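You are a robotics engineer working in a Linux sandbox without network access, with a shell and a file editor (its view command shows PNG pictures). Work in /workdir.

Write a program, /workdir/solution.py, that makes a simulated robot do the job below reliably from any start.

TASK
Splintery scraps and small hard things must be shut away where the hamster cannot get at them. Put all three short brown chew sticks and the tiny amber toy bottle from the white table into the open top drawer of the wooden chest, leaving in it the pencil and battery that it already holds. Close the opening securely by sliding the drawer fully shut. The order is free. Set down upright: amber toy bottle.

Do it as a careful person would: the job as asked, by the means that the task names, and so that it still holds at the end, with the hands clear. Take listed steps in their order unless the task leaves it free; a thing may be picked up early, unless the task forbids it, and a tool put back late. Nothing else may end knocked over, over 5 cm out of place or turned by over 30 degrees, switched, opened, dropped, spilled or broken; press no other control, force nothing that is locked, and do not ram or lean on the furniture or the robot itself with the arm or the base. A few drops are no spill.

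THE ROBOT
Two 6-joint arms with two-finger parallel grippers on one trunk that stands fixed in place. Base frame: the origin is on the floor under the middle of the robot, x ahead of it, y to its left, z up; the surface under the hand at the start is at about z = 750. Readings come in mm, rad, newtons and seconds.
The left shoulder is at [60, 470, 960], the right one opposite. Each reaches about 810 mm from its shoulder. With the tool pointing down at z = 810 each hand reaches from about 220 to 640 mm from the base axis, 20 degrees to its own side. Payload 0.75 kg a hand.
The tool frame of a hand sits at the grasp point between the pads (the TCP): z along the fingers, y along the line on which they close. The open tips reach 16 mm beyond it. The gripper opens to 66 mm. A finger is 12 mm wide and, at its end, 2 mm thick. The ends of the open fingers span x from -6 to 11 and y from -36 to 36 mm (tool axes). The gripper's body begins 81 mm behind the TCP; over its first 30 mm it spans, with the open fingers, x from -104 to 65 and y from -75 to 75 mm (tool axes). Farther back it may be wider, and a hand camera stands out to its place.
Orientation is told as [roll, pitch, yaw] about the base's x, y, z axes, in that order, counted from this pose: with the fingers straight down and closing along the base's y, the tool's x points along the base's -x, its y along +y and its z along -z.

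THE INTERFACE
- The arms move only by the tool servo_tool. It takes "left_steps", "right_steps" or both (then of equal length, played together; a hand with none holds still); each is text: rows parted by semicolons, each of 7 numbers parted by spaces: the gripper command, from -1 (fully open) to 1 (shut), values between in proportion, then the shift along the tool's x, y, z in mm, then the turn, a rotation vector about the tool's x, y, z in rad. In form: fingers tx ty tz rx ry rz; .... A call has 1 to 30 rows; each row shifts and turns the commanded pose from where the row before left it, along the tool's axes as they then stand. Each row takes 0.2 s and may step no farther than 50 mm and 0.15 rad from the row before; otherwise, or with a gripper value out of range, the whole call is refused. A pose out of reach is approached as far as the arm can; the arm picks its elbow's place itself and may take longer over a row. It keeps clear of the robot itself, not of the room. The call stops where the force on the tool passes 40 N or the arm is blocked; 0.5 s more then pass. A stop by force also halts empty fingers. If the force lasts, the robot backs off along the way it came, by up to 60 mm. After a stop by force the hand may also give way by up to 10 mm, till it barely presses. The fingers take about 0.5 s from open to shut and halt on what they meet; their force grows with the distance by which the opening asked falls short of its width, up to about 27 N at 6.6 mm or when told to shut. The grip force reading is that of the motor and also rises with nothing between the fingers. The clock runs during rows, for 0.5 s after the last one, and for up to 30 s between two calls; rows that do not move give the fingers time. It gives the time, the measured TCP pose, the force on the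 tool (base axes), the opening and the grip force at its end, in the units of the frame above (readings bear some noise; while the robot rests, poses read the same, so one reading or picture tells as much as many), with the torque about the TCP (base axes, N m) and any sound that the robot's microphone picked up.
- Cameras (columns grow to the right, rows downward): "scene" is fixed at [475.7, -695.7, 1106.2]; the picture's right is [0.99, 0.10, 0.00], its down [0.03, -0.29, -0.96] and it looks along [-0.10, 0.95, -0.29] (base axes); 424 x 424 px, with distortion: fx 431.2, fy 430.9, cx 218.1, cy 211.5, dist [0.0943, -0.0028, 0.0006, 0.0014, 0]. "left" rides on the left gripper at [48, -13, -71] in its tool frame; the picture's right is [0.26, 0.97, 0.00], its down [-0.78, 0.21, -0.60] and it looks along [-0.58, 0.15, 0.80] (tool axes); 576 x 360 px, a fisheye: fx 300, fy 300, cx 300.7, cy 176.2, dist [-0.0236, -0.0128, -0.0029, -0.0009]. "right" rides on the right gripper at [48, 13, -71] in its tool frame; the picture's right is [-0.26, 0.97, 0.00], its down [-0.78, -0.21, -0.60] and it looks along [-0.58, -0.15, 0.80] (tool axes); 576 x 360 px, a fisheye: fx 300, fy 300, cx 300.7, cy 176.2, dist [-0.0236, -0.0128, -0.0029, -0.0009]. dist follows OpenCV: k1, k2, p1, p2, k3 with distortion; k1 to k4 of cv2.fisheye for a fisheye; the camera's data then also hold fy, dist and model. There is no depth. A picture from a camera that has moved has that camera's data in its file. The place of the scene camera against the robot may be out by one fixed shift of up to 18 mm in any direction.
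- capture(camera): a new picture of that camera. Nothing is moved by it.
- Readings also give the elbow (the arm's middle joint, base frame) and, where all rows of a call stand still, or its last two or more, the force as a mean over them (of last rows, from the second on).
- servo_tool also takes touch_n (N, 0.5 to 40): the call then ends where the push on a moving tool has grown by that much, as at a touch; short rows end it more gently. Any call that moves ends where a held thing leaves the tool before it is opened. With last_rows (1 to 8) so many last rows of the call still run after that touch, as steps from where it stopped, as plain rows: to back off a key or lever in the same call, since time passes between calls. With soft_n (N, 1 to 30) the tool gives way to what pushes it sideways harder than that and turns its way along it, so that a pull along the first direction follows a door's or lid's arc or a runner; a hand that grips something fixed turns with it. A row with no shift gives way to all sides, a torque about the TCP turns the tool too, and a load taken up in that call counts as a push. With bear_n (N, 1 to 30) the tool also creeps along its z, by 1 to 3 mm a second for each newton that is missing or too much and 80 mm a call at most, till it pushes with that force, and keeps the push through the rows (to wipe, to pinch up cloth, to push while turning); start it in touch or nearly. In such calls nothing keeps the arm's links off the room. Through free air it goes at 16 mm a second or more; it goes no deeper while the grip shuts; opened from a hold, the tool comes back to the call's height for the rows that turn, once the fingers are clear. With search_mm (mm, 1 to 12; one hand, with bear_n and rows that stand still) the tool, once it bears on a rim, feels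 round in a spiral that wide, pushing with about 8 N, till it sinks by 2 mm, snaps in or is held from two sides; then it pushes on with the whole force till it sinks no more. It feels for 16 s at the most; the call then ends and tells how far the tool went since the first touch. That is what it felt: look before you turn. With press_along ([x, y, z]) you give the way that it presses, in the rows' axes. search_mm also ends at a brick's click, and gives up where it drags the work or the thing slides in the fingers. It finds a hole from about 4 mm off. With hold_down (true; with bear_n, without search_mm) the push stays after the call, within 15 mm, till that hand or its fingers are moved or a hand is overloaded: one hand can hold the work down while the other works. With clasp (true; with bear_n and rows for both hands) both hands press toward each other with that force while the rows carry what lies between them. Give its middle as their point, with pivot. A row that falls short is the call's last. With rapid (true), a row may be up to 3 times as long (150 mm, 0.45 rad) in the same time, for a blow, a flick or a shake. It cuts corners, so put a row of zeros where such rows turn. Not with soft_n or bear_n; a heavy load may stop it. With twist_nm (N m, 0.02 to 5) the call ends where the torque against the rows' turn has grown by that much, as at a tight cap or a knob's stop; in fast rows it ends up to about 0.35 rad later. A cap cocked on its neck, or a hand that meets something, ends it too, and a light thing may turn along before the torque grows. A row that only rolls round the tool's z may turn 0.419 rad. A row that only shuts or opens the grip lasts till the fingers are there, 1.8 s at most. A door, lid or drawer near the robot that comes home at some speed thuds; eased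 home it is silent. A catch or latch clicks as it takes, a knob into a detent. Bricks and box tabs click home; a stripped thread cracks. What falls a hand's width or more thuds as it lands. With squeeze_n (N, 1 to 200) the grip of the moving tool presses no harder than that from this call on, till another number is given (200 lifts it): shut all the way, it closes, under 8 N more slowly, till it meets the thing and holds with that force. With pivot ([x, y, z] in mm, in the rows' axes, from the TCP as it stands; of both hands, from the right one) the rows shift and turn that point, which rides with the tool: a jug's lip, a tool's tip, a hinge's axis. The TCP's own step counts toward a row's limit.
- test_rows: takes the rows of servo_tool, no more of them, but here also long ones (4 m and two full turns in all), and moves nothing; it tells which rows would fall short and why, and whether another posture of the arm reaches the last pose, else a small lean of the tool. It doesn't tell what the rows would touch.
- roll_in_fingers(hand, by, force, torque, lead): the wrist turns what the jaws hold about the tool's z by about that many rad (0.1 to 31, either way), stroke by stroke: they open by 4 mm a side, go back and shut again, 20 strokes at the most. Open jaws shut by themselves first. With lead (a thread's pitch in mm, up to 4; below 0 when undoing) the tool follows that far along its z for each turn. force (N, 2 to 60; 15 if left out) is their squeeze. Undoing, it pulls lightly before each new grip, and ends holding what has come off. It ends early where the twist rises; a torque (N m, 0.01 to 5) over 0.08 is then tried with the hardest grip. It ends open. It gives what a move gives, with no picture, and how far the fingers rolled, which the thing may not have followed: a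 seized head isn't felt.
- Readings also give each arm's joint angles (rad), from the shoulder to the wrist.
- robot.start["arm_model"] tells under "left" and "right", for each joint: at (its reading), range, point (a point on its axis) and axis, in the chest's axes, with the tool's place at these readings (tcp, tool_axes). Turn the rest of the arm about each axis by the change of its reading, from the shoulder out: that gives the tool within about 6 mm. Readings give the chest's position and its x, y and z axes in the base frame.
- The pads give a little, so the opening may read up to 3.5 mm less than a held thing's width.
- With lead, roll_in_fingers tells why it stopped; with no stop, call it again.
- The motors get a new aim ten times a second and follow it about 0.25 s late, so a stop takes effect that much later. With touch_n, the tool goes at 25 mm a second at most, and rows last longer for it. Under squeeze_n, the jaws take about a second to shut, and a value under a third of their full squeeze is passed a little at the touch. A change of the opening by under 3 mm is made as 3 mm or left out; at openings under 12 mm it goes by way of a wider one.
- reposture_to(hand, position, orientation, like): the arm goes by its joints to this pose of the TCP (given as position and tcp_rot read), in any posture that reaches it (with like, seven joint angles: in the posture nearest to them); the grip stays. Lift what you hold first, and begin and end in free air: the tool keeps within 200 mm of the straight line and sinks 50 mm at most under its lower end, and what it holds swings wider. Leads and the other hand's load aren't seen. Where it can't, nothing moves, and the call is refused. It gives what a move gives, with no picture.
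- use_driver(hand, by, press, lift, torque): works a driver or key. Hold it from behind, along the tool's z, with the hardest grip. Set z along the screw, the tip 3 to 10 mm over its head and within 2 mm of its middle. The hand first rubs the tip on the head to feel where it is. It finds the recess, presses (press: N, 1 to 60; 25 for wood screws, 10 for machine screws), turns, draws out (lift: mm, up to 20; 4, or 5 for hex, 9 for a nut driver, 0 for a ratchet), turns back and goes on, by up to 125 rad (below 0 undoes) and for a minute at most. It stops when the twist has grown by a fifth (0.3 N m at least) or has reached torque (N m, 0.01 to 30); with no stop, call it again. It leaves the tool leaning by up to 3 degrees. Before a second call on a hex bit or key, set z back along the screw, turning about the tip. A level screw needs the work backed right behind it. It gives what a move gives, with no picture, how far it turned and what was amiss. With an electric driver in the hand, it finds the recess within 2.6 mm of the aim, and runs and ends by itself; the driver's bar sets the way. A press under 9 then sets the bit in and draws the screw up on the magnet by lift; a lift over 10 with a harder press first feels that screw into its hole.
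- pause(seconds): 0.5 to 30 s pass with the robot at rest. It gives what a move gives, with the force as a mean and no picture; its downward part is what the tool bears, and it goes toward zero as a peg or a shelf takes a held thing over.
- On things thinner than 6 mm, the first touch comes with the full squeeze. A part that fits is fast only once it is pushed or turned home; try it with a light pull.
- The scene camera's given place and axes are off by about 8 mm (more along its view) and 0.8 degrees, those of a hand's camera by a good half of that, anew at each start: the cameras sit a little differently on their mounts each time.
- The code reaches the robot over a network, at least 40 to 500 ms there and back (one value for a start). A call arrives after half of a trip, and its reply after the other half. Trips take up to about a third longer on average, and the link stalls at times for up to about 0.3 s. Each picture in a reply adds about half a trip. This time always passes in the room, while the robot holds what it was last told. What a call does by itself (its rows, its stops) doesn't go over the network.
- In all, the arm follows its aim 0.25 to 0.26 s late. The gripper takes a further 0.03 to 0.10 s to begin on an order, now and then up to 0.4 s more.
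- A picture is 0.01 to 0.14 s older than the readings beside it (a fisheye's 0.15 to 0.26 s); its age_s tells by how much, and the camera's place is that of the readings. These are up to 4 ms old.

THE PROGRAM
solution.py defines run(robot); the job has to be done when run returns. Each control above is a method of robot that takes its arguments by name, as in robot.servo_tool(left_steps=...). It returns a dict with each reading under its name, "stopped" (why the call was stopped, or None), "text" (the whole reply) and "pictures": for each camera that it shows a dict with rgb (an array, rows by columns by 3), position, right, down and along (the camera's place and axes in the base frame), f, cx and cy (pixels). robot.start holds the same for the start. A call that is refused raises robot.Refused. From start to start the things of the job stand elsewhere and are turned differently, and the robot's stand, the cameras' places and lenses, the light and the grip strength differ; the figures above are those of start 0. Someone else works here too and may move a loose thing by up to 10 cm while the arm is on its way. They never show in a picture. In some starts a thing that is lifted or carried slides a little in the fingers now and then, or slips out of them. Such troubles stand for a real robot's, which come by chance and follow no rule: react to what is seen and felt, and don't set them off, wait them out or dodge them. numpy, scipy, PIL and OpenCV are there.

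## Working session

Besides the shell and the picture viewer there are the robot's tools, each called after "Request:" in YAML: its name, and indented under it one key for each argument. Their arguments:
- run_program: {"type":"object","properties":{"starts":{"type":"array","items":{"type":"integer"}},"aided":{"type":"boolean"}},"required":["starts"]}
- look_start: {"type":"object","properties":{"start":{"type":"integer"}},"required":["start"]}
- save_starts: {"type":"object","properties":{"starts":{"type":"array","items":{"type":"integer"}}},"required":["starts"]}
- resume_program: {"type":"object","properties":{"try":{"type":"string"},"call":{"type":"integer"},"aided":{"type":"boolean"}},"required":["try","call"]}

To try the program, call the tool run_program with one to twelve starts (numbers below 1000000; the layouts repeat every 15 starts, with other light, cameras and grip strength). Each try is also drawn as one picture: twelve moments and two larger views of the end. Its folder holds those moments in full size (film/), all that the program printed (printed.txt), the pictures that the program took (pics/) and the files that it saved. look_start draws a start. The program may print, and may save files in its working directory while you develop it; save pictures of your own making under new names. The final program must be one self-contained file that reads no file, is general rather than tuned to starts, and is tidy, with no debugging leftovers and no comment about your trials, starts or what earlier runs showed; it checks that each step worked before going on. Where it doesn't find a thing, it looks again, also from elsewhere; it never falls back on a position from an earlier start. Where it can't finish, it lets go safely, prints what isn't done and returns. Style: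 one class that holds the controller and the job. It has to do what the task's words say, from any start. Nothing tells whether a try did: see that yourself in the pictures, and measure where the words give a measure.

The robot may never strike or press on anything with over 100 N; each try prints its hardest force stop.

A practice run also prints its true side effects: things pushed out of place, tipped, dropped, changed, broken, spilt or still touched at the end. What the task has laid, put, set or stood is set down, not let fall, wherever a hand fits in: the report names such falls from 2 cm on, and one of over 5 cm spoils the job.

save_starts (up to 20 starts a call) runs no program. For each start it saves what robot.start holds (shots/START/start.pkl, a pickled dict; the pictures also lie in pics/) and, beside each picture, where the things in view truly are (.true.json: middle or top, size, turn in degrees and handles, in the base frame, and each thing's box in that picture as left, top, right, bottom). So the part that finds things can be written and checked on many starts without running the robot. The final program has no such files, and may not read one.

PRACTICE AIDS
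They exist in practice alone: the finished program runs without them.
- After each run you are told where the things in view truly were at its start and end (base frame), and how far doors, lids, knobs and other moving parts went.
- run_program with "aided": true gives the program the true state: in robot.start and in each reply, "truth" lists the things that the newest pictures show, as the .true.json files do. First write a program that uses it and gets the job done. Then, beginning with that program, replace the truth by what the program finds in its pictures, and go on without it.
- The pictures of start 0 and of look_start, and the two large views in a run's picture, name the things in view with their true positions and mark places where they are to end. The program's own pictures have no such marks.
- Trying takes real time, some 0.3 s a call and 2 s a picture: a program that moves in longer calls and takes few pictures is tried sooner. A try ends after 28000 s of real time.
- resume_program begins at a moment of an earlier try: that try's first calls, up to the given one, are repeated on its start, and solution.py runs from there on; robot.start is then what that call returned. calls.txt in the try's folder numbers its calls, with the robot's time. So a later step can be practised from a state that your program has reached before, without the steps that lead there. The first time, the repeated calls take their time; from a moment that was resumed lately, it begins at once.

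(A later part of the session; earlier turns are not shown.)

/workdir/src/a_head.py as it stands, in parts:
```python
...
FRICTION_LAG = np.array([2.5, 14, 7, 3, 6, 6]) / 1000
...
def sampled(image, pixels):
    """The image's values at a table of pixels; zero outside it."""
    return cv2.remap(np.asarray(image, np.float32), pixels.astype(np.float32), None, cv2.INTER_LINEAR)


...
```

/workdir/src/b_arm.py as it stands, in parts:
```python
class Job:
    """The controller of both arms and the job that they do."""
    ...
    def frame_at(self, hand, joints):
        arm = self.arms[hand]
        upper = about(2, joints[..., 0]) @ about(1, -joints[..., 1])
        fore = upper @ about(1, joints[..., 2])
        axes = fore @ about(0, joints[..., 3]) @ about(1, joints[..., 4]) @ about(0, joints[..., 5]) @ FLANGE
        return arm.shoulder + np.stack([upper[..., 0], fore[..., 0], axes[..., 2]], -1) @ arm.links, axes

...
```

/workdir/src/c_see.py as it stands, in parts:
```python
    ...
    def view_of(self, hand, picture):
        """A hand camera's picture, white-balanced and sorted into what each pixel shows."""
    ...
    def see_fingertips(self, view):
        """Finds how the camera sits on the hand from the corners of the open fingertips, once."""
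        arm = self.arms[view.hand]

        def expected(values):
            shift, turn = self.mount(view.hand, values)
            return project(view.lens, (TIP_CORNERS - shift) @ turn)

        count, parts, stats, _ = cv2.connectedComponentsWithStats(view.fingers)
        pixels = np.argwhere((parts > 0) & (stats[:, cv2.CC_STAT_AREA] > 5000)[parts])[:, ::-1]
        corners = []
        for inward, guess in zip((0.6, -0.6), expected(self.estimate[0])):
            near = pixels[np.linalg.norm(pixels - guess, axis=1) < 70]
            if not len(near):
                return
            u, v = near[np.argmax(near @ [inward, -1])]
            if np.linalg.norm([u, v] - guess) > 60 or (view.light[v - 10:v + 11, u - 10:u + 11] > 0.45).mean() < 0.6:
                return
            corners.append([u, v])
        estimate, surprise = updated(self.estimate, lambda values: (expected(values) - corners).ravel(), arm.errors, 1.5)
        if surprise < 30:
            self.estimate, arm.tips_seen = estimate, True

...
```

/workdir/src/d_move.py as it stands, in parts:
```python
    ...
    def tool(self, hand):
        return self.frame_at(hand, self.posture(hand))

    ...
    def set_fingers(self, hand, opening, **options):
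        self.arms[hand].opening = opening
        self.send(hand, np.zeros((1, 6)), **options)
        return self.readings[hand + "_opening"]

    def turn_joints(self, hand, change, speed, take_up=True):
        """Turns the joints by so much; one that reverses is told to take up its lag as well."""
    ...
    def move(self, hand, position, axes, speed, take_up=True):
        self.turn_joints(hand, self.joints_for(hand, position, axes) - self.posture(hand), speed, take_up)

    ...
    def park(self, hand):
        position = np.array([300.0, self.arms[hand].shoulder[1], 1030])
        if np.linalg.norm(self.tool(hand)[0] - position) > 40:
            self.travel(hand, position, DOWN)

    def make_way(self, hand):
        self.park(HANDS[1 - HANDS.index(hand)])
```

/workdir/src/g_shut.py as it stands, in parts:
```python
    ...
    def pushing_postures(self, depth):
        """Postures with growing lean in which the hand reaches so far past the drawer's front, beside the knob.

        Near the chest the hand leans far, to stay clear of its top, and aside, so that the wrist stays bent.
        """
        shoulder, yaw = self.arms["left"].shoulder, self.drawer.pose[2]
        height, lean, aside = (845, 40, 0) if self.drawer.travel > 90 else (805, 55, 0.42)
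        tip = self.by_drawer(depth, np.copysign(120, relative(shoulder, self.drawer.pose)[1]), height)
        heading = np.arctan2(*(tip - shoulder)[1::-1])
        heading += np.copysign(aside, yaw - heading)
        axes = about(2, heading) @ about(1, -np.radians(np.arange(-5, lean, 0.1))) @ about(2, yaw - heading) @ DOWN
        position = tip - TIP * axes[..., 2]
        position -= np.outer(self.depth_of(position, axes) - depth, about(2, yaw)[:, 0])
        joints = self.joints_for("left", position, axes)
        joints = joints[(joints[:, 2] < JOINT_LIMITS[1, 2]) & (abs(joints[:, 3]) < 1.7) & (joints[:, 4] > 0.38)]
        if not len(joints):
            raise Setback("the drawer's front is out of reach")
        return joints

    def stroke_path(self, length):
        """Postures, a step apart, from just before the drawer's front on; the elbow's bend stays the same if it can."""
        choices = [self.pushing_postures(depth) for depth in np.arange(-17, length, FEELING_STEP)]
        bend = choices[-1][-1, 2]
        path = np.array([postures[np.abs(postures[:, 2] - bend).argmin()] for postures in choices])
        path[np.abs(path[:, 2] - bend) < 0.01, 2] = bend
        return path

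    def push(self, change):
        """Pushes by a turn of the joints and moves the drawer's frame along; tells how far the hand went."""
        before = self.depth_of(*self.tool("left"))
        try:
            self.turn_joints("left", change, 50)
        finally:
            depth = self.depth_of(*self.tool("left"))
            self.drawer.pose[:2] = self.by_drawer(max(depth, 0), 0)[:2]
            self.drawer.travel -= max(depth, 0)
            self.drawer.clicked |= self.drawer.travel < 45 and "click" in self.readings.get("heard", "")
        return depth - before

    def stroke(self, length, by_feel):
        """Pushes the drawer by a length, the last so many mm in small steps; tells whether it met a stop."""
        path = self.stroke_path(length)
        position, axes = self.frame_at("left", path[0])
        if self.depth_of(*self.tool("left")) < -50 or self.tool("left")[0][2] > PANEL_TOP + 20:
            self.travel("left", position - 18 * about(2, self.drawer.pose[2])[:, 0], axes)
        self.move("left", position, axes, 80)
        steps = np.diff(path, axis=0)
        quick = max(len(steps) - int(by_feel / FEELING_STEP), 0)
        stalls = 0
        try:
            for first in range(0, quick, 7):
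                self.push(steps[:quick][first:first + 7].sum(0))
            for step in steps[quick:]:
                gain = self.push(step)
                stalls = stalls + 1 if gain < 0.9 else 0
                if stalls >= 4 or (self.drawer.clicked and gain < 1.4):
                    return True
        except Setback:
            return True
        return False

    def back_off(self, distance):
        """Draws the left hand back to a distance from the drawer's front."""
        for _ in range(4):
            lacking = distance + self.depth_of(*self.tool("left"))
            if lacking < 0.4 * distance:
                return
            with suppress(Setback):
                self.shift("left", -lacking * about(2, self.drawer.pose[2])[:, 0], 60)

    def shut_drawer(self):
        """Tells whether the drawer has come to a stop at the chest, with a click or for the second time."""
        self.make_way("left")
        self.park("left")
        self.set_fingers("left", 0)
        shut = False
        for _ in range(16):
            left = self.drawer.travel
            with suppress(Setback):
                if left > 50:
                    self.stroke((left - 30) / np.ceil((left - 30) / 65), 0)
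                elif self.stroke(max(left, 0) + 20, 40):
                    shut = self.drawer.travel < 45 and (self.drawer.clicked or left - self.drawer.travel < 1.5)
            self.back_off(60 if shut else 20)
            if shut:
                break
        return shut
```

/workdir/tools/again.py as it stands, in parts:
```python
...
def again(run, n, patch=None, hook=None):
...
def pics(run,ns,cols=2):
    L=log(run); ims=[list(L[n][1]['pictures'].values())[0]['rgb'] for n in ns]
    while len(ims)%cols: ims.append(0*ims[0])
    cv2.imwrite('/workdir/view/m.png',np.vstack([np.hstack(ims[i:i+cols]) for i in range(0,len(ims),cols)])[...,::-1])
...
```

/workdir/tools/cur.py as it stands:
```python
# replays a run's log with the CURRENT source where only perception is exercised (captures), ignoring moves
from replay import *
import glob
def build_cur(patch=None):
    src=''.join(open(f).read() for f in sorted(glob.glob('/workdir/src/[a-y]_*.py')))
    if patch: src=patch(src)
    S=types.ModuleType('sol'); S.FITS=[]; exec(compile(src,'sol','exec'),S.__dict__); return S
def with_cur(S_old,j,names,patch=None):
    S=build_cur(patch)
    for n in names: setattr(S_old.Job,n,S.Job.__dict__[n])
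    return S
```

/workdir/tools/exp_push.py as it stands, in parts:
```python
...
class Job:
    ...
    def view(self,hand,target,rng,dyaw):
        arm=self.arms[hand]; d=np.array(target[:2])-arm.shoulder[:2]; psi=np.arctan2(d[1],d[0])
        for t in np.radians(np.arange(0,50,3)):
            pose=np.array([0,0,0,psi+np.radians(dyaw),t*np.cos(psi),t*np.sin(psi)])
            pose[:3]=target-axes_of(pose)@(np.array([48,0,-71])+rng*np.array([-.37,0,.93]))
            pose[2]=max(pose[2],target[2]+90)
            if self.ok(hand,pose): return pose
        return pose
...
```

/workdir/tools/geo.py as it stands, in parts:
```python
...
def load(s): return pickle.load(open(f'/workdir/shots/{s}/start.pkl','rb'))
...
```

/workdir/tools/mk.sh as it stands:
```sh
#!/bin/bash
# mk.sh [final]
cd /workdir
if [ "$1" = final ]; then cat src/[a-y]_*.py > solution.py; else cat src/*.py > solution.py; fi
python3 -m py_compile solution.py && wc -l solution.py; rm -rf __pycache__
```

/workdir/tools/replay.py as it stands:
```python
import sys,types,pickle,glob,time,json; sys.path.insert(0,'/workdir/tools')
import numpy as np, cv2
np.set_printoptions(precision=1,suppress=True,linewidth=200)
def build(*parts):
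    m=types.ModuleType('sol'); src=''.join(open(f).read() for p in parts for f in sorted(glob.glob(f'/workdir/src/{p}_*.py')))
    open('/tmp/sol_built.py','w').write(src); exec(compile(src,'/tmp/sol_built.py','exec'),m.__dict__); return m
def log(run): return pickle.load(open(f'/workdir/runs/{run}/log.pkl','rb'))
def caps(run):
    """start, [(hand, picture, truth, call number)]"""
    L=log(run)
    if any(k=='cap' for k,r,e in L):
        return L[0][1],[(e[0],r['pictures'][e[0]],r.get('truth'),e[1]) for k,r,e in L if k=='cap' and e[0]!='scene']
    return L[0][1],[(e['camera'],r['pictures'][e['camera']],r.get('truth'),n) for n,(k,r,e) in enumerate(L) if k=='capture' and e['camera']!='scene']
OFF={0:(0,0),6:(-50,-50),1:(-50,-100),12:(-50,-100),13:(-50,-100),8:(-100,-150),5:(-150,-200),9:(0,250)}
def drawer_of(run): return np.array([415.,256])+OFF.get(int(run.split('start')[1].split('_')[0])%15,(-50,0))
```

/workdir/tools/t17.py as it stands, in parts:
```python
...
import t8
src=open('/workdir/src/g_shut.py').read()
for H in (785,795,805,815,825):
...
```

View /workdir/runs/016_start60/film.png

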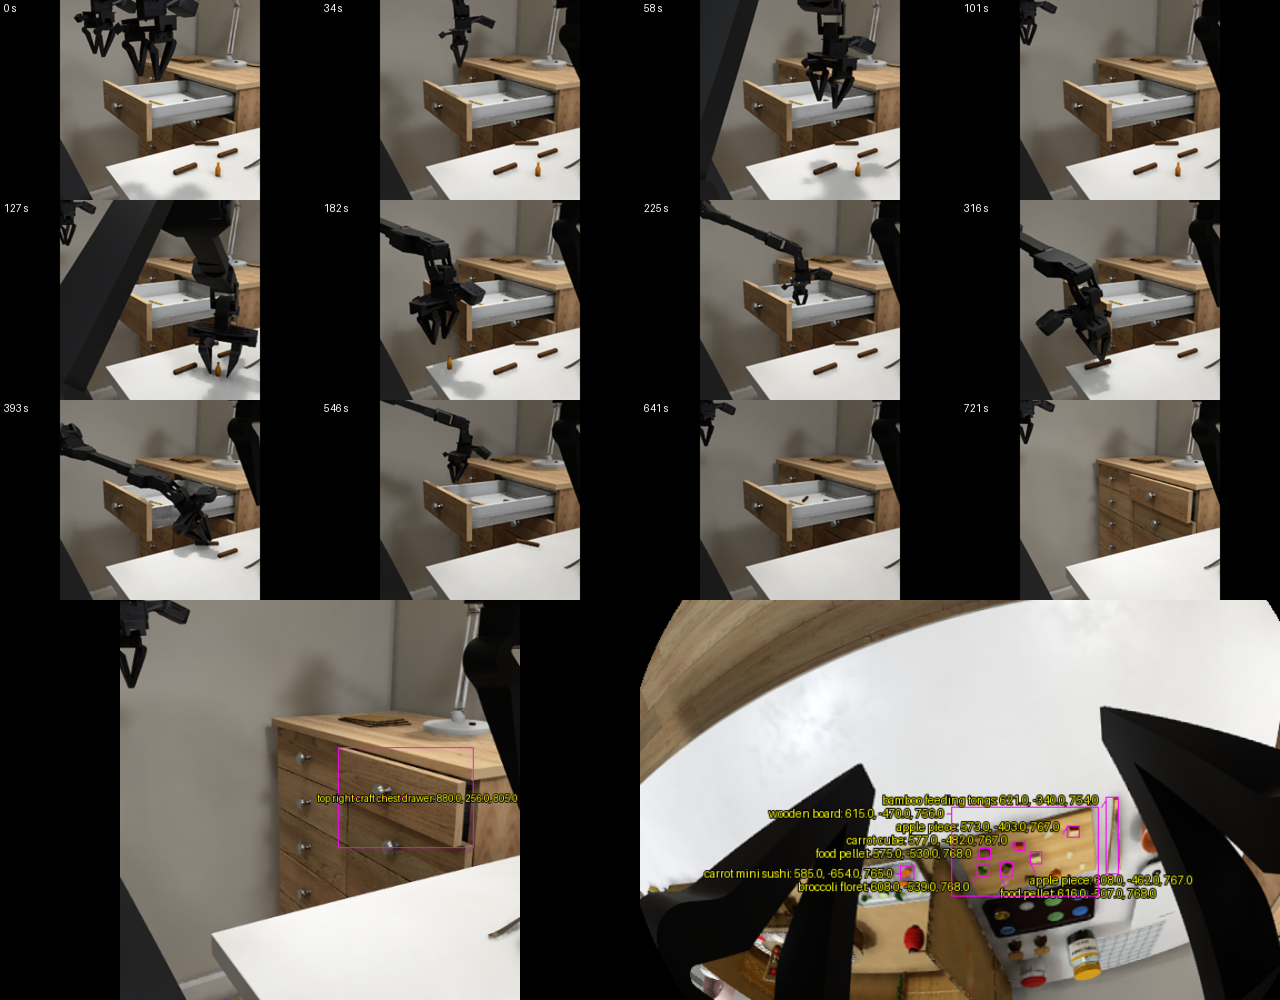

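```bash
cd /workdir/tools; cat t11.py | head -30; python3 t11.py 016_start60 426 438; python3 t11.py 016_start60 244 249
```

```text
# joint readings and tracked deflection per call
from replay import *
from scipy.spatial.transform import Rotation
S=build('a','b','c','d'); run=sys.argv[1]; a,b=int(sys.argv[2]),int(sys.argv[3])
L=log(run); j=S.Job(types.SimpleNamespace(start=L[0][1])); cmd={h:j.arms[h].command for h in S.HANDS}
np.set_printoptions(precision=2)
for n,(k,r,e) in enumerate(L):
    if k!='servo_tool': continue
    h='left' if 'left_steps' in e else 'right'; p,R=cmd[h]
    for row in e[h+'_steps'].split(';'):
        v=np.array(row.split(),float); p=p+R@v[1:4]; R=R@S.rotation(v[4:])
    j.readings=r; cmd[h]=j.read_frame(h) if r['stopped'] else (p,R)
    if a<=n<=b:
        q=j.joints_for(h,*j.read_frame(h)); keys=[x for x in r if x not in L[1][1]]
        print(n,h[0],np.round(r[h+'_position']),q,'defl',(1000*(j.joints_for(h,*cmd[h])-q)).round(),r[h+'_ft_force'],[(x,r[x]) for x in keys if 'allow' not in x])
426 l [660. 382. 862.] [-0.14  0.75  1.26 -0.01  0.41 -0.14] defl [ -0.  -1.  -3.  22. -23. -11.] [-26.4, 3.8, 10.3] [('stops so far', '1, the hardest at 40 N')]
427 l [642. 379. 856.] [-0.16  0.79  1.36 -0.    0.34 -0.16] defl [ -2.  44.  15.  30.  -6. -21.] [20.3, -1.9, -5.2] [('stops so far', '1, the hardest at 40 N')]
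428 l [647. 376. 824.] [-0.22  0.63  1.1   0.3   0.71 -0.41] defl [ -5.   1.  -4.  26.  11. -18.] [-21.0, 6.3, 1.7] [('stops so far', '1, the hardest at 40 N')]
429 l [660. 376. 824.] [-0.24  0.61  1.1   0.43  0.64 -0.53] defl [ -1.  -1.  -1.  30. -20. -15.] [-19.1, 3.0, 10.7] [('stops so far', '1, the hardest at 40 N')]
430 l [677. 377. 822.] [-0.25  0.59  1.1   0.61  0.56 -0.7 ] defl [ -3.  -1.  -3.  34. -16. -13.] [-19.8, 4.1, 10.6] [('stops so far', '1, the hardest at 40 N')]
431 l [694. 378. 821.] [-0.26  0.55  1.1   0.88  0.48 -0.95] defl [ -4.   1.  -1.  38. -10. -16.] [-20.5, 3.4, 11.3] [('stops so far', '1, the hardest at 40 N')]
432 l [711. 379. 819.] [-0.27  0.5   1.1   1.31  0.45 -1.37] defl [-5.  3. -0. 29. -4. -6.] [-13.9, 2.4, 9.7] [('stops so far', '1, the hardest at 40 N')]
433 l [712. 379. 819.] [-0.27  0.49  1.1   1.38  0.47 -1.44] defl [-2.  3. -0. 30. -2. -3.] [-19.2, 4.2, 9.0] [('stops so far', '1, the hardest at 40 N')]
434 l [692. 378. 810.] [-0.29  0.53  1.21  1.53  0.46 -1.59] defl [-2. 49. 15. -4.  4. 14.] [19.4, -5.2, -11.3] [('stops so far', '1, the hardest at 40 N')]
435 l [702. 371. 826.] [-0.21  0.44  0.73  0.26  0.84 -0.32] defl [5. 5. 3. 8. 2. 3.] [-29.1, 5.4, 1.6] [('stops so far', '1, the hardest at 40 N')]
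436 l [715. 371. 826.] [-0.22  0.42  0.73  0.35  0.78 -0.4 ] defl [0. 0. 0. 0. 0. 0.] [-19.2, 3.7, -1.4] [('text', "time: 714.0\nleft_position: [715.2, 371.4, 826.0]\nleft_tcp_rot: [0.162, -0.545, -0.061]\nleft_ft_force: [-19.2, 3.7, -1.4]\nleft_wrist_torque: [0.0, -0.33, -0.12]\nleft_opening: 0.0\nleft_grip_force: 0.0\nleft_joint angles: [0.222, 0.953, 0.0, 0.925, -0.351, 0.78, 0.394]\nleft_elbow: [332.0, 408.1, 1085.0]\nright_position: [288.4, -463.5, 1032.1]\nright_tcp_rot: [0.085, 0.024, -0.047]\nright_ft_force: [0.4, 0.6, -0.2]\nright_wrist_torque: [0.0, -0.02, -0.02]\nright_opening: 66.1\nright_grip_force: 0.0\nright_joint angles: [-0.045, -0.414, 0.0, 2.077, 0.086, 1.504, -0.005]\nright_elbow: [-6.2, -466.8, 1259.0]\nleft joints allow a turn about the tool's z of: [3.316, -2.618]\nchest position: [-0.1, 0.2, 960.1]\nchest axes: [[1.0, -0.0001, 0.0], [0.0001, 1.0, 0.0], [0.0, 0.0, 1.0]]\nstops so far: 2, the hardest at 40 N\nstopped in row 4 (left hand): the force on the tool passed its limit at 40 N (the readings are from after the stop); the commanded pose is now the measured one"), ('stops so far', '2, the hardest at 40 N'), ('stopped in row 4 (left hand)', 'the force on the tool passed its limit at 40 N (the readings are from after the stop); the commanded pose is now the measured one')]
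437 l [657. 372. 819.] [-0.25  0.62  1.14  0.47  0.6  -0.57] defl [-4. 28.  7.  2.  5. -3.] [22.8, -5.2, -6.9] [('stops so far', '2, the hardest at 40 N')]
438 l [655. 372. 837.] [-0.25  0.65  1.14  0.44  0.64 -0.53] defl [ -3.  28. -11.  -4.  15.   1.] [-1.4, 0.8, -9.5] [('stops so far', '2, the hardest at 40 N')]
244 l [567. -24. 771.] [-0.79  0.19  0.48  0.1   0.63  0.27] defl [  3.   9.  23.   4. -18.   6.] [-3.0, 1.9, 5.0] [('left_mean force', [-13.21, 13.6, 5.03]), ('right_mean force', [0.86, -0.01, 0.38])]
245 l [563. -19. 805.] [-0.79  0.26  0.51  0.09  0.71  0.29] defl [  3.  50.  19. -10.  -7.  15.] [25.6, -27.1, -7.7] []
246 l [563. -20. 895.] [-0.79  0.34  0.36  0.06  0.94  0.33] defl [  2.  63.  32.  -2. -25.   5.] [10.5, -10.9, -5.4] []
247 l [566. -18. 908.] [-0.78  0.37  0.37  0.07  0.94  0.32] defl [0. 0. 0. 0. 0. 0.] [-25.8, 26.5, -2.7] [('text', "time: 404.2\nleft_position: [565.9, -18.1, 908.0]\nleft_tcp_rot: [0.295, -0.569, -1.207]\nleft_ft_force: [-25.8, 26.5, -2.7]\nleft_wrist_torque: [-0.15, -0.29, 0.03]\nleft_opening: 10.1\nleft_grip_force: 14.2\nleft_joint angles: [0.782, 1.004, 0.0, 0.572, -0.065, 0.934, -0.318]\nleft_elbow: [261.8, 269.0, 1071.0]\nright_position: [286.4, -460.9, 1032.9]\nright_tcp_rot: [0.096, 0.014, -0.038]\nright_ft_force: [0.8, -0.1, 0.2]\nright_wrist_torque: [0.01, 0.0, -0.02]\nright_opening: 66.1\nright_grip_force: 0.1\nright_joint angles: [-0.045, -0.428, 0.0, 2.086, 0.096, 1.499, -0.014]\nright_elbow: [-9.9, -466.9, 1257.9]\nleft joints allow a turn about the tool's z of: [2.618, -3.316]\nchest position: [-0.1, 0.2, 960.1]\nchest axes: [[1.0, 0.0, 0.0], [0.0, 1.0, 0.0], [0.0, 0.0, 1.0]]\nstops so far: 1, the hardest at 40 N\nstopped in row 2 (left hand): the force on the tool passed its limit at 40 N (the readings are from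 after the stop); the commanded pose is now the measured one"), ('stops so far', '1, the hardest at 40 N'), ('stopped in row 2 (left hand)', 'the force on the tool passed its limit at 40 N (the readings are from after the stop); the commanded pose is now the measured one')]
248 l [561. -14. 948.] [-0.78  0.39  0.28  0.05  1.07  0.34] defl [-1. 29.  0.  1. -4. -1.] [-11.7, 9.6, -6.9] [('stops so far', '1, the hardest at 40 N')]
249 l [567. -25. 860.] [-0.79  0.33  0.46  0.08  0.78  0.3 ] defl [ -5.   2.  22.  15. -11. -18.] [5.1, -4.4, 5.4] [('stops so far', '1, the hardest at 40 N')]
```

```bash
cd /workdir/tools; cat t16.py; cat > t23.py <<'EOF'
from cur import *
for lean in (55,62):
  for over in (20,12):
    S=build_cur(lambda s:s.replace('(805, 55, 0.42)','(805, %d, 0.42)'%lean))
    st=pickle.load(open('/workdir/shots/0/start.pkl','rb')); j=S.Job(types.SimpleNamespace(start=st))
    for off in [(0,0),(30,0),(-50,0),(-50,-100),(-100,-150),(0,250)]:
        j.drawer=types.SimpleNamespace(pose=np.r_[755-30+off[0],256+off[1],0.],travel=30.)
        p=j.stroke_path(30+over); P,A=j.frame_at('left',p)
        print(lean,over,off,'bend %.2f..%.2f'%(p[0,2],p[-1,2]),'j4 %.2f..%.2f j5 %.2f..%.2f'%(p[0,3],p[-1,3],p[0,4],p[-1,4]),'rise %.2f'%p[-1,1],'lean %.0f..%.0f'%tuple(np.degrees(np.arccos(-A[[0,-1],2,2]))))
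EOF
python3 t23.py
```

```text
from t8 import *
S=build('a','b','c','d','e','f','g')
import t8; t8.S=S
np.set_printoptions(precision=2)
for s in map(int,sys.argv[1:]):
    j,D=setup(s); print('layout',s,D)
    for _ in range(11):
        left=j.drawer.travel
        length=(left - 30) / np.ceil((left - 30) / 65) if left>50 else left+20
        t0=time.time(); path=j.stroke_path(length); t0=time.time()-t0
        o=[]
        for q in path[[0,-1]]:
            p,a=j.frame_at('left',q); o.append('%s lean %3.0f'%(q,np.degrees(np.arccos(-a[2,2]))))
        P=S.hand_points(*j.frame_at('left',path),0.0); x=P[...,0]-(D[0]+327); d=j.depth_of(*j.frame_at('left',path))
        c=np.hypot(np.maximum(-x,0),np.maximum(np.maximum(P[...,2]-898,880-P[...,2]),0)).min(1)[d<=left+1].min()
        st=np.hypot(np.maximum(P[0,:,0]-18-150,0),np.maximum(P[0,:,2]-895,0)).min()
        print('  left %3.0f len %2.0f'%(left,length),*o,'step %.1f..%.1f'%(np.diff(d).min(),np.diff(d).max()),'chest %.0f stand %.0f'%(c,st),'%.1fs'%t0)
        if left<=50: break
        j.drawer.pose[0]+=length-8; j.drawer.travel-=length-8
55 20 (0, 0) bend 0.75..0.75 j4 0.31..1.08 j5 0.83..0.51 rise 0.32 lean 29..55
55 20 (30, 0) bend 0.41..0.41 j4 0.27..0.84 j5 0.99..0.60 rise 0.15 lean 29..55
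55 20 (-50, 0) bend 1.11..1.11 j4 0.38..1.42 j5 0.67..0.46 rise 0.49 lean 29..55
55 20 (-50, -100) bend 0.97..0.97 j4 0.36..1.28 j5 0.72..0.47 rise 0.42 lean 29..55
55 20 (-100, -150) bend 1.17..1.17 j4 0.43..1.49 j5 0.62..0.45 rise 0.52 lean 30..55
55 20 (0, 250) bend 0.76..0.76 j4 0.31..1.09 j5 0.83..0.50 rise 0.32 lean 29..55
55 12 (0, 0) bend 0.81..0.81 j4 0.37..1.13 j5 0.76..0.49 rise 0.35 lean 31..55
55 12 (30, 0) bend 0.51..0.51 j4 0.32..0.90 j5 0.90..0.57 rise 0.20 lean 31..55
55 12 (-50, 0) bend 1.16..1.16 j4 0.45..1.47 j5 0.61..0.45 rise 0.51 lean 31..55
55 12 (-50, -100) bend 1.02..1.02 j4 0.43..1.33 j5 0.66..0.46 rise 0.45 lean 32..55
55 12 (-100, -150) bend 1.21..1.21 j4 0.51..1.53 j5 0.57..0.45 rise 0.54 lean 32..55
55 12 (0, 250) bend 0.82..0.82 j4 0.37..1.14 j5 0.76..0.49 rise 0.35 lean 31..55
62 20 (0, 0) bend 0.84..0.84 j4 0.39..1.49 j5 0.74..0.49 rise 0.32 lean 32..62
62 20 (30, 0) bend 0.55..0.55 j4 0.34..1.22 j5 0.87..0.52 rise 0.18 lean 32..62
62 20 (-50, 0) bend 1.15..1.15 j4 0.45..1.70 j5 0.61..0.49 rise 0.48 lean 31..60
62 20 (-50, -100) bend 1.04..1.04 j4 0.46..1.68 j5 0.64..0.50 rise 0.41 lean 33..62
62 20 (-100, -150) bend 1.20..1.20 j4 0.49..1.70 j5 0.58..0.48 rise 0.51 lean 32..59
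62 20 (0, 250) bend 0.85..0.85 j4 0.39..1.50 j5 0.73..0.49 rise 0.32 lean 32..62
62 12 (0, 0) bend 0.89..0.89 j4 0.46..1.54 j5 0.67..0.49 rise 0.34 lean 35..62
62 12 (30, 0) bend 0.63..0.63 j4 0.40..1.30 j5 0.79..0.50 rise 0.22 lean 35..62
62 12 (-50, 0) bend 1.19..1.19 j4 0.52..1.70 j5 0.57..0.49 rise 0.50 lean 33..59
62 12 (-50, -100) bend 1.08..1.08 j4 0.53..1.70 j5 0.59..0.50 rise 0.44 lean 35..61
62 12 (-100, -150) bend 1.24..1.24 j4 0.57..1.70 j5 0.54..0.48 rise 0.53 lean 34..58
62 12 (0, 250) bend 0.90..0.90 j4 0.47..1.55 j5 0.67..0.49 rise 0.35 lean 35..62
```

```bash
cd /workdir; ls runs/016_start70 runs/016_start70/film; cd tools; python3 - <<'EOF'
from again import *
pics('016_start70',[294,297])
EOF
```

```text
runs/016_start70:
calls.txt
film
film.png
log.pkl
pics
printed.txt
say.txt
solution.py

runs/016_start70/film:
00_0s.png
01_23s.png
02_52s.png
03_79s.png
04_102s.png
05_128s.png
06_169s.png
07_213s.png
08_267s.png
09_331s.png
10_415s.png
11_488s.png
```

View /workdir/view/m.png

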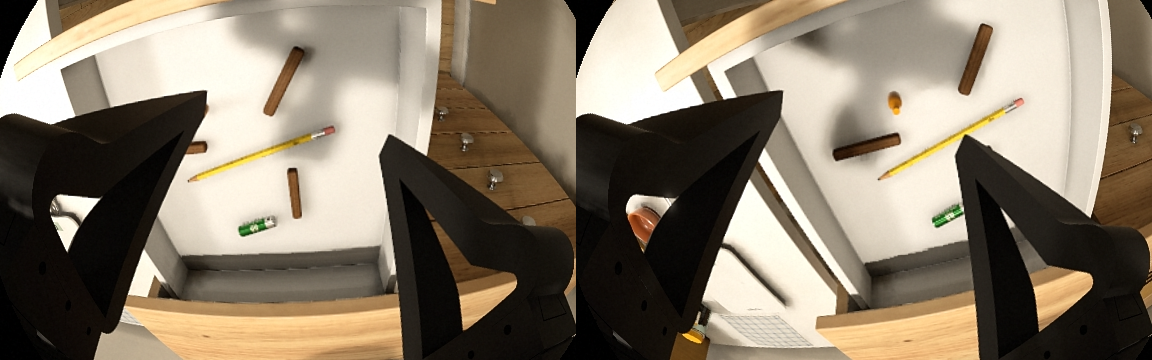

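View /workdir/runs/016_start70/film.png

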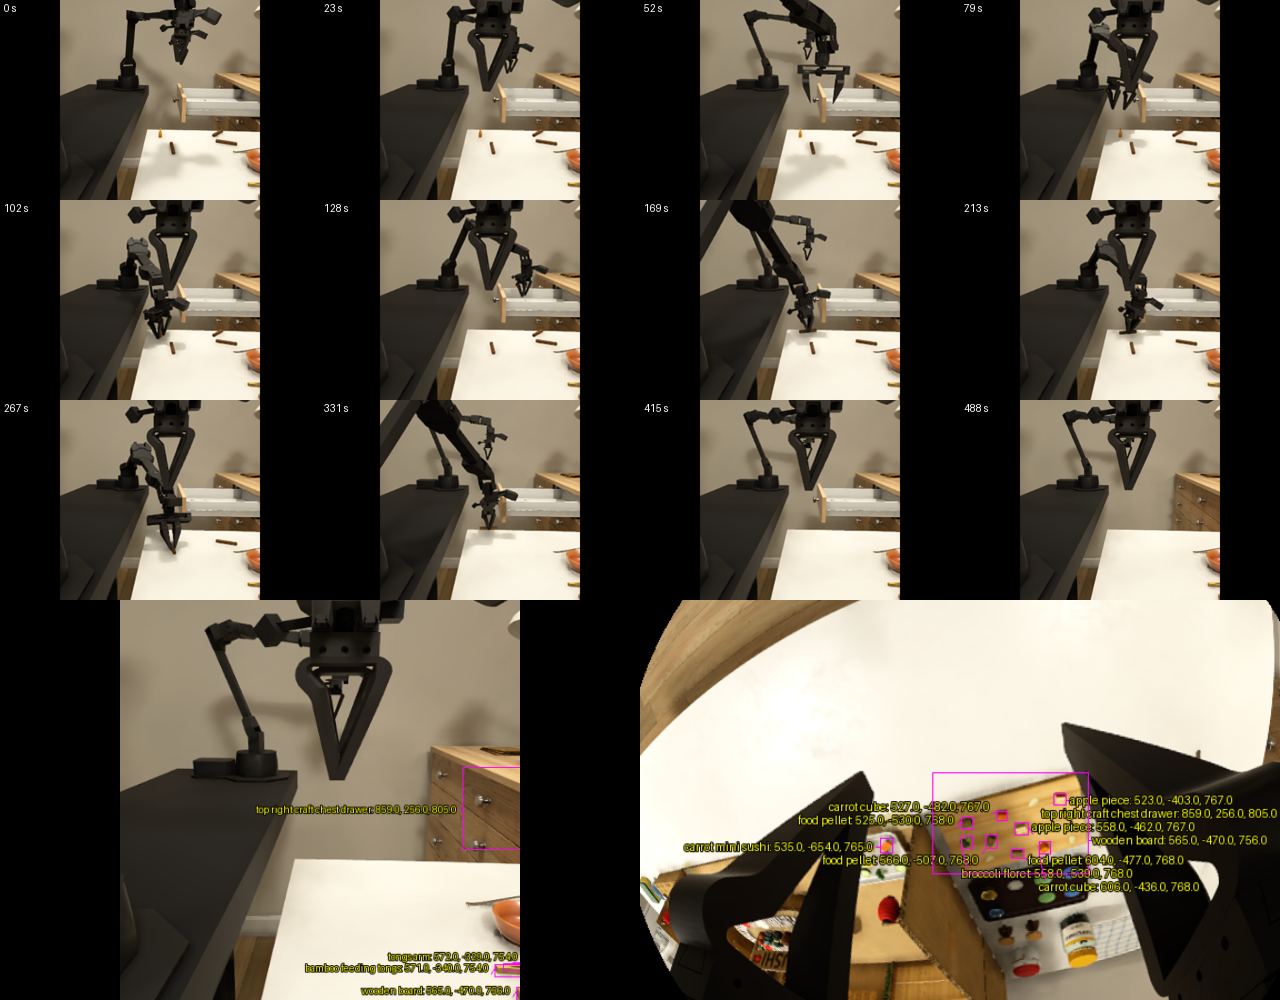

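```bash
cd /workdir; python3 - <<'EOF'
def sub(f,a,b,n=1):
    s=open(f).read(); assert s.count(a)>=1,(f,a); open(f,'w').write(s.replace(a,b) if n==0 else s.replace(a,b,n))
G='src/g_shut.py'
sub(G,"(805, 55, 0.42)","(805, 60, 0.42)")
sub(G,'''        self.move("left", position, axes, 80)
        steps =''','''        with suppress(Setback):
            self.move("left", position, axes, 80)
        if np.linalg.norm(self.tool("left")[0] - position) > 16:
            self.move("left", position, axes, 40)
        self.relax_elbow("left")
        steps =''')
sub(G,'''    def push(self, change):''','''    def relax_elbow(self, hand):
        """Takes back the lead that an elbow needed to straighten against its friction."""
        if self.arms[hand].ways[2] < 0:
            self.turn_joints(hand, 1.5 * FRICTION_LAG * np.eye(6)[2], 30, take_up=False)
            self.arms[hand].ways[2] = 0

    def push(self, change):''')
s=open(G).read(); a=s.index('    def shut_drawer')
s=s[:a]+'''    def shut_drawer(self):
        """Tells whether the drawer has come to a stop at the chest, with a click or for the third time."""
        self.make_way("left")
        self.park("left")
        self.set_fingers("left", 0)
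        stops, idle = 0, 0
        while idle < 8:
            left, stopped = self.drawer.travel, False
            with suppress(Setback):
                if left > 50:
                    self.stroke((left - 30) / np.ceil((left - 30) / 65), 0)
                else:
                    stopped = self.stroke(max(left, 0) + 14, 34)
            idle = idle + 1 if left - self.drawer.travel < 2 else 0
            stops = stops + 1 if stopped and self.drawer.travel < 14 else 0
            if (stopped and self.drawer.clicked) or stops == 3:
                self.back_off(60)
                return True
            self.back_off(20)
        self.back_off(60)
        return False
'''
open(G,'w').write(s)
EOF
tools/mk.sh; cd tools; sed -i 's/length=(left - 30) \/ np.ceil((left - 30) \/ 65) if left>50 else left+20/length=(left - 30) \/ np.ceil((left - 30) \/ 65) if left>50 else left+14/' t16.py; python3 t16.py 0 5 9
```

```text
1245 solution.py
layout 0 [415. 256.]
  left 340 len 62 [-0.28  1.25  1.94  0.    0.82 -0.28] lean   4 [-0.22  1.19  1.94 -0.    0.38 -0.22] lean  25 step 2.1..2.6 chest 227 stand 153 0.1s
  left 286 len 64 [-0.24  1.13  1.75  0.    0.84 -0.24] lean   6 [-0.2   1.06  1.75 -0.    0.38 -0.2 ] lean  28 step 2.0..3.0 chest 182 stand 205 0.1s
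  left 230 len 50 [-0.21  1.03  1.62  0.    0.76 -0.21] lean  13 [-0.18  0.97  1.62 -0.    0.38 -0.18] lean  31 step 2.0..3.0 chest 153 stand 252 0.0s
  left 188 len 53 [-0.19  0.93  1.46  0.    0.78 -0.19] lean  15 [-0.17  0.87  1.46 -0.    0.38 -0.17] lean  34 step 2.0..3.0 chest 125 stand 290 0.1s
  left 143 len 57 [-0.18  0.82  1.28  0.    0.82 -0.18] lean  17 [-0.15  0.75  1.28 -0.    0.38 -0.15] lean  38 step 1.9..3.1 chest 81 stand 332 0.1s
  left  95 len 65 [-0.16  0.66  0.98  0.    0.96 -0.16] lean  17 [-0.14  0.58  0.98 -0.    0.47 -0.14] lean  40 step 2.1..3.0 chest 28 stand 381 0.1s
  left  38 len 52 [-0.23  0.48  0.86  0.36  0.75 -0.44] lean  30 [-0.27  0.34  0.86  1.41  0.48 -1.41] lean  60 step 2.1..2.9 chest 22 stand 392 0.1s
layout 5 [265.  56.]
  left 340 len 62 [-1.02  1.31  2.04  0.01  0.64 -1.03] lean  11 [-0.84  1.27  2.04  0.01  0.38 -0.85] lean  24 step 2.3..2.8 chest 204 stand 15 0.1s
  left 286 len 64 [-0.9   1.22  1.91  0.    0.69 -0.9 ] lean  11 [-0.74  1.17  1.91  0.    0.38 -0.75] lean  26 step 2.2..2.8 chest 157 stand 55 0.1s
  left 230 len 50 [-0.79  1.15  1.81  0.    0.66 -0.79] lean  14 [-0.68  1.1   1.81  0.    0.38 -0.69] lean  27 step 2.1..2.9 chest 126 stand 107 0.0s
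  left 188 len 53 [-0.72  1.07  1.69  0.    0.7  -0.72] lean  15 [-0.63  1.01  1.69  0.    0.38 -0.63] lean  29 step 2.1..2.8 chest 97 stand 147 0.0s
  left 143 len 57 [-0.66  0.98  1.54  0.    0.74 -0.66] lean  15 [-0.57  0.92  1.54 -0.    0.38 -0.57] lean  32 step 2.1..2.9 chest 75 stand 189 0.1s
  left  95 len 65 [-0.6   0.87  1.37  0.    0.8  -0.6 ] lean  16 [-0.52  0.8   1.37 -0.    0.38 -0.52] lean  36 step 2.1..2.9 chest 22 stand 236 0.1s
  left  38 len 52 [-0.63  0.73  1.34  0.51  0.54 -1.02] lean  31 [-0.64  0.59  1.34  1.7   0.47 -2.13] lean  56 step 2.2..2.8 chest 22 stand 247 0.1s
layout 9 [415. 506.]
  left 340 len 62 [-0.25  1.25  1.94  0.    0.82 -0.25] lean   4 [-0.2   1.19  1.94 -0.    0.38 -0.2 ] lean  25 step 2.0..3.0 chest 227 stand 153 0.1s
  left 286 len 64 [-0.21  1.13  1.76  0.    0.84 -0.22] lean   6 [-0.18  1.07  1.76 -0.    0.38 -0.18] lean  28 step 2.1..2.9 chest 183 stand 205 0.1s
  left 230 len 50 [-0.19  1.03  1.63  0.    0.76 -0.19] lean  12 [-0.16  0.97  1.63 -0.    0.38 -0.16] lean  31 step 2.0..3.0 chest 153 stand 252 0.0s
  left 188 len 53 [-0.17  0.94  1.47  0.    0.78 -0.17] lean  15 [-0.15  0.87  1.47 -0.    0.38 -0.15] lean  34 step 2.0..3.0 chest 126 stand 291 0.0s
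  left 143 len 57 [-0.16  0.82  1.28  0.    0.82 -0.16] lean  17 [-0.14  0.75  1.28 -0.    0.38 -0.14] lean  38 step 1.9..3.1 chest 81 stand 332 0.1s
  left  95 len 65 [-0.14  0.66  0.99  0.    0.95 -0.14] lean  17 [-0.13  0.58  0.99 -0.    0.47 -0.13] lean  40 step 1.8..3.2 chest 28 stand 381 0.1s
  left  38 len 52 [-0.21  0.49  0.87  0.36  0.75 -0.42] lean  30 [-0.26  0.35  0.87  1.43  0.48 -1.41] lean  60 step 2.0..3.0 chest 22 stand 392 0.1s
```

```bash
cd /workdir; python3 - <<'EOF'
def sub(f,a,b,n=1):
    s=open(f).read(); assert s.count(a)>=1,(f,a); open(f,'w').write(s.replace(a,b) if n==0 else s.replace(a,b,n))
G='src/g_shut.py'
sub(G,"        stops, idle = 0, 0\n","        idle = 0\n")
sub(G,'''            stops = stops + 1 if stopped and self.drawer.travel < 14 else 0
            if (stopped and self.drawer.clicked) or stops == 3:
''','''            if stopped and (self.drawer.clicked or (idle >= 3 and self.drawer.travel < 14)):
''')
sub(G,"with a click or for the third time.","with a click or time after time.")
EOF
for d in runs/01[3-6]_*; do echo $d $(grep -c '^plan' $d/say.txt) $(grep -c ' touch ' $d/say.txt); done; grep -v '   \.' runs/016_start74/say.txt | sed -n '14,60p' | cut -c1-170
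```

```text
runs/013_start2 16 16
runs/013_start3 14 13
runs/013_start5 8 8
runs/013_start7 14 14
runs/013_start8 26 16
runs/013_start9 8 8
runs/014_start0
runs/015_start16 14 14
runs/015_start19 13 12
runs/015_start20 10 8
runs/015_start21 16 16
runs/015_start22 14 14
runs/015_start23 8 8
runs/016_start60 16 16
runs/016_start61 15 14
runs/016_start68 8 8
runs/016_start70 12 12
runs/016_start73 16 16
runs/016_start74 14 14
#40 t66 look right [ 196. -291. 1000.] ft1[ 424.7 -146.1] / 3
#45 t74 look right [ 471. -293.  999.] st5[527.8 -29.5] / 3
#48 t79 look right [ 378.  -52. 1001.] st6[527.2 -29.8] st5[582.2 -99.7] bt1[ 414.7 -152.3] / 3
#51 t84 look right [ 423. -124.  957.] st7[527.2 -29.1] st6[582. -99.] / 3
#54 t89 look right [ 457. -193.  993.] st8[527.3 -28.9] bt2[ 414.6 -151.1] / 3
#58 t99 look left [438. 113. 998.] st1[387.7 -24. ] st9[525.1 -27.4] st7[580.2 -96.9] bt3[ 413.1 -150.1] / 4
#61 t104 look left [352.  42. 965.] st10[525.1 -27.2] st8[580.4 -96.7] bt4[ 413.  -149.9] / 4
#64 t108 look left [ 333.    2. 1008.] st11[525.  -26.9] st9[580.6 -96.6] bt5[ 413.  -149.9] / 4
drawer [356. 256.] 0.0 356.0 0.47
errors [-0.2  0.2 -0.2  0.3 -1.3  3.5] [ 0.7  0.6  0.2 -3.2 -1.2  2.5] [True, False]
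plan bottle table [ 413.  -149.9] right>table pitch 0 skew 20 roll 0 cost 4.0 [280. -60.] 60.0
#68 t126 look right [ 340. -162.  908.] st12[524.6 -27. ] bt6[ 412.1 -150. ] / 4
plan bottle table [ 412.1 -150. ] right>table pitch 0 skew 20 roll 0 cost 4.0 [280. -60.] 60.0
#77 t138 touch right 5.3 err [-0.6 -0.2  5.3] F [4.0, 2.4, 14.4]
#90 t153 fingers right 0 11.3 14.3
#104 t169 touch right 8.4 err [1.2 2.1 8.5] F [-1.8, -4.7, 3.7]
#111 t177 look right [ 243. -119.  911.] bt2[280.3 -60.2] / 4
plan bottle table [280.3 -60.2] left>drawer pitch 5 skew 59 roll 0 cost 1.0 [480. 260.] 150.0
#117 t193 look left [244.  -0. 916.] bt3[281.3 -61.1] / 4
plan bottle table [281.3 -61.1] left>drawer pitch 5 skew 49 roll 0 cost 1.0 [480. 260.] 150.0
#128 t208 touch left 4.7 err [-1.5 -0.6  4.7] F [1.0, 1.3, 9.7]
#140 t221 fingers left 0 11.3 15.5
#155 t241 touch left 6.1 err [ 2.2 -1.8  6.2] F [-12.4, 5.7, 7.0]
#161 t248 look left [406. 275. 959.] bd2[480.7 259.9] / 4
plan stick table [524.9 -28.2] right>table pitch 25 skew 7 roll 0 cost 6.2 [300. -40.] 0.0
#166 t260 look right [415. -38. 902.] st13[524.8 -28.6] / 4
plan stick table [524.8 -28.6] right>table pitch 25 skew 7 roll 0 cost 6.2 [280. -60.] 120.0
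#177 t276 touch right 5.9 err [-0.1  0.8  6. ] F [-6.9, -8.4, 8.0]
#178 t278 fingers right 0 10.2 16.2
#192 t298 touch right 4.9 err [-0.7  2.1  5.3] F [-1.4, -2.9, 7.1]
#198 t306 look right [ 304. -150.  912.] st2[280.5 -57.3] / 4
plan stick table [280.5 -57.3] left>drawer pitch 5 skew 0 roll 0 cost 1.2 [480. 180.] 75.0
#203 t320 look left [246.   2. 915.] st3[280.3 -57.1] / 4
plan stick table [280.3 -57.1] left>drawer pitch 5 skew 0 roll 0 cost 1.1 [480. 180.] 90.0
#215 t338 touch left 3.7 err [-0.6 -0.7  3.7] F [-2.5, 5.2, 9.3]
#216 t340 fingers left 0 10.2 17.1
#231 t360 touch left 2.8 err [2.8 1.4 2.8] F [-2.8, 2.4, 7.9]
#237 t367 look left [456. 249. 958.] sd2[483.4 182.2] / 4
plan stick table [580.3 -98.3] right>table pitch 25 skew 0 roll 0 cost 7.5 [300. -40.] 0.0
#241 t378 look right [473. -98. 904.] st10[579.7 -98. ] / 4
plan stick table [579.7 -98. ] right>table pitch 25 skew 0 roll 0 cost 6.5 [300. -40.] 0.0
#252 t394 touch right 5.6 err [-0.8  0.7  5.7] F [-13.9, -10.8, 9.2]
#253 t397 fingers right 0 10.1 16.1
#267 t415 touch right 4.7 err [-0.6 -0.1  4.7] F [-1.3, -4.8, 6.3]
#275 t425 look right [230. -14. 908.] st2[300.  -40.2] st2[387.7 -24.5] / 4
plan stick table [300.  -40.2] left>drawer pitch 0 skew 0 roll 0 cost 2.0 [460. 320.] 330.0
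#280 t440 look left [230. -43. 916.] st3[299.8 -39.7] st3[388.3 -24.4] / 4grep: runs/014_start0/say.txt: No such file or directory
grep: runs/014_start0/say.txt: No such file or directory
```

```bash
cd /workdir/tools; cat > t24.py <<'EOF'
from again import *
def patch(s):
    s=s.replace("            if np.linalg.norm([u, v] - guess) > 60 or","            print(self.robot.k,view.hand,(u,v),guess.round(),(view.light[v - 10:v + 11, u - 10:u + 11] > 0.45).mean().round(2))\n            if np.linalg.norm([u, v] - guess) > 60 or")
    s=s.replace("        if surprise < 30:","        print('surprise',surprise)\n        if surprise < 30:")
    s=s.replace("            if not len(near):\n","            if not len(near):\n                print(self.robot.k,'none near')\n")
    return s
run=sys.argv[1]
S,j=again(run,int(sys.argv[2]),patch)
L=log(run); ns=[n for n in range(int(sys.argv[2])) if L[n][0]=='capture' and 'right' in L[n][1]['pictures']]
v=j.view_of('right',L[ns[-1]][1]['pictures']['right'])
cv2.imwrite('/workdir/view/m.png',np.hstack([L[ns[-1]][1]['pictures']['right']['rgb'][...,::-1],np.dstack([v.fingers*255]*3).astype(np.uint8)]))
EOF
python3 t24.py 015_start23 130 | tail -22;  python3 t24.py 016_start74 70
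```

```text
4 left (np.int64(202), np.int64(106)) [205. 100.] 0.4
7 left (np.int64(202), np.int64(106)) [205. 100.] 0.56
10 left (np.int64(205), np.int64(104)) [204. 100.] 0.69
10 left (np.int64(397), np.int64(148)) [397. 146.] 0.68
surprise 0.3585403023180468
23 right (np.int64(205), np.int64(153)) [204. 141.] 0.47
26 right (np.int64(186), np.int64(147)) [207. 139.] 0.41
29 right (np.int64(205), np.int64(153)) [207. 140.] 0.47
32 right (np.int64(205), np.int64(153)) [203. 133.] 0.47
35 right (np.int64(205), np.int64(153)) [202. 133.] 0.47
49 right (np.int64(198), np.int64(140)) [201. 133.] 0.63
49 right (np.int64(399), np.int64(89)) [398.  85.] 0.71
surprise 1.8730943253592642
4 left (np.int64(215), np.int64(98)) [210.  97.] 0.42
7 left (np.int64(215), np.int64(98)) [210.  97.] 0.69
7 left (np.int64(393), np.int64(140)) [404. 143.] 0.68
surprise 5.0357260907397645
26 right (np.int64(191), np.int64(156)) [200. 141.] 0.39
29 right (np.int64(191), np.int64(156)) [200. 138.] 0.4
32 right (np.int64(194), np.int64(154)) [203. 142.] 0.42
35 right (np.int64(194), np.int64(154)) [202. 142.] 0.44
40 right (np.int64(194), np.int64(154)) [203. 142.] 0.44
45 right (np.int64(195), np.int64(154)) [203. 142.] 0.41
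48 right (np.int64(194), np.int64(154)) [199. 143.] 0.42
51 right (np.int64(208), np.int64(159)) [198. 147.] 0.49
54 right (np.int64(208), np.int64(159)) [196. 149.] 0.43
68 right (np.int64(205), np.int64(153)) [196. 150.] 0.6
```

View /workdir/view/m.png

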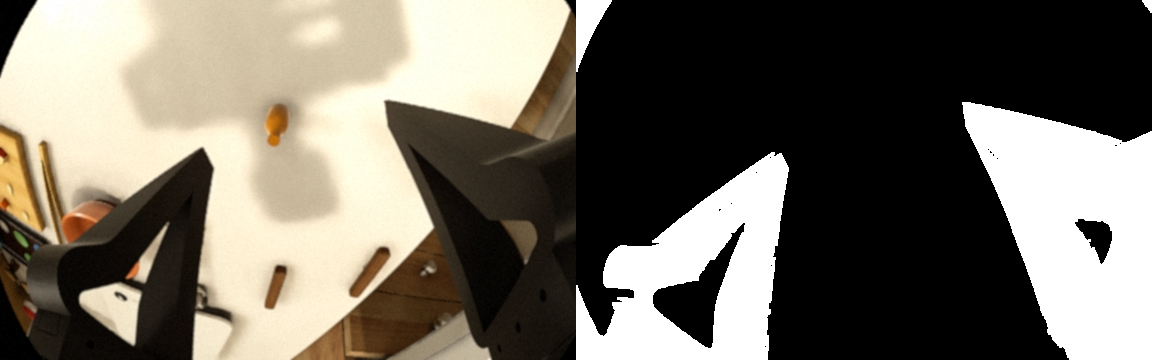

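```bash
cd /workdir/tools; cat > t25.py <<'EOF'
from again import *
run='016_start74'
S,j=again(run,3)
L=log(run); ns=[0]+[n for n in range(70) if L[n][0]=='capture' and 'right' in L[n][1]['pictures']]
ims=[]
for n in ns:
    p=L[n][1]['pictures']['right']; v=j.view_of('right',p)
    print(n,[(v.light[w,u].round(2),v.warmth[w,u].round(2)) for u,w in [(202,153),(198,157),(203,160)]])
    ims.append(np.vstack([p['rgb'][125:185,170:230,::-1],np.dstack([((v.light<0.4)&(v.warmth<0.24))[125:185,170:230]*255]*3).astype(np.uint8)]))
cv2.imwrite('/workdir/view/m.png',cv2.resize(np.hstack(ims),None,fx=2,fy=2,interpolation=cv2.INTER_NEAREST))
EOF
python3 t25.py | sed 's/np.float32//g'
```

```text
0 [((0.14), (0.3)), ((0.13), (0.31)), ((0.13), (0.29))]
26 [((0.09), (0.19)), ((0.08), (0.14)), ((0.09), (0.15))]
29 [((0.13), (0.36)), ((0.11), (0.37)), ((0.12), (0.33))]
32 [((0.09), (0.17)), ((0.08), (0.18)), ((0.09), (0.11))]
35 [((0.16), (0.24)), ((0.15), (0.21)), ((0.14), (0.21))]
40 [((0.13), (0.28)), ((0.13), (0.28)), ((0.12), (0.27))]
45 [((0.13), (0.21)), ((0.13), (0.17)), ((0.13), (0.14))]
48 [((0.12), (0.25)), ((0.1), (0.26)), ((0.11), (0.25))]
51 [((0.09), (0.17)), ((0.08), (0.19)), ((0.09), (0.14))]
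54 [((0.14), (0.21)), ((0.14), (0.22)), ((0.13), (0.19))]
68 [((0.15), (0.2)), ((0.14), (0.18)), ((0.15), (0.16))]
```

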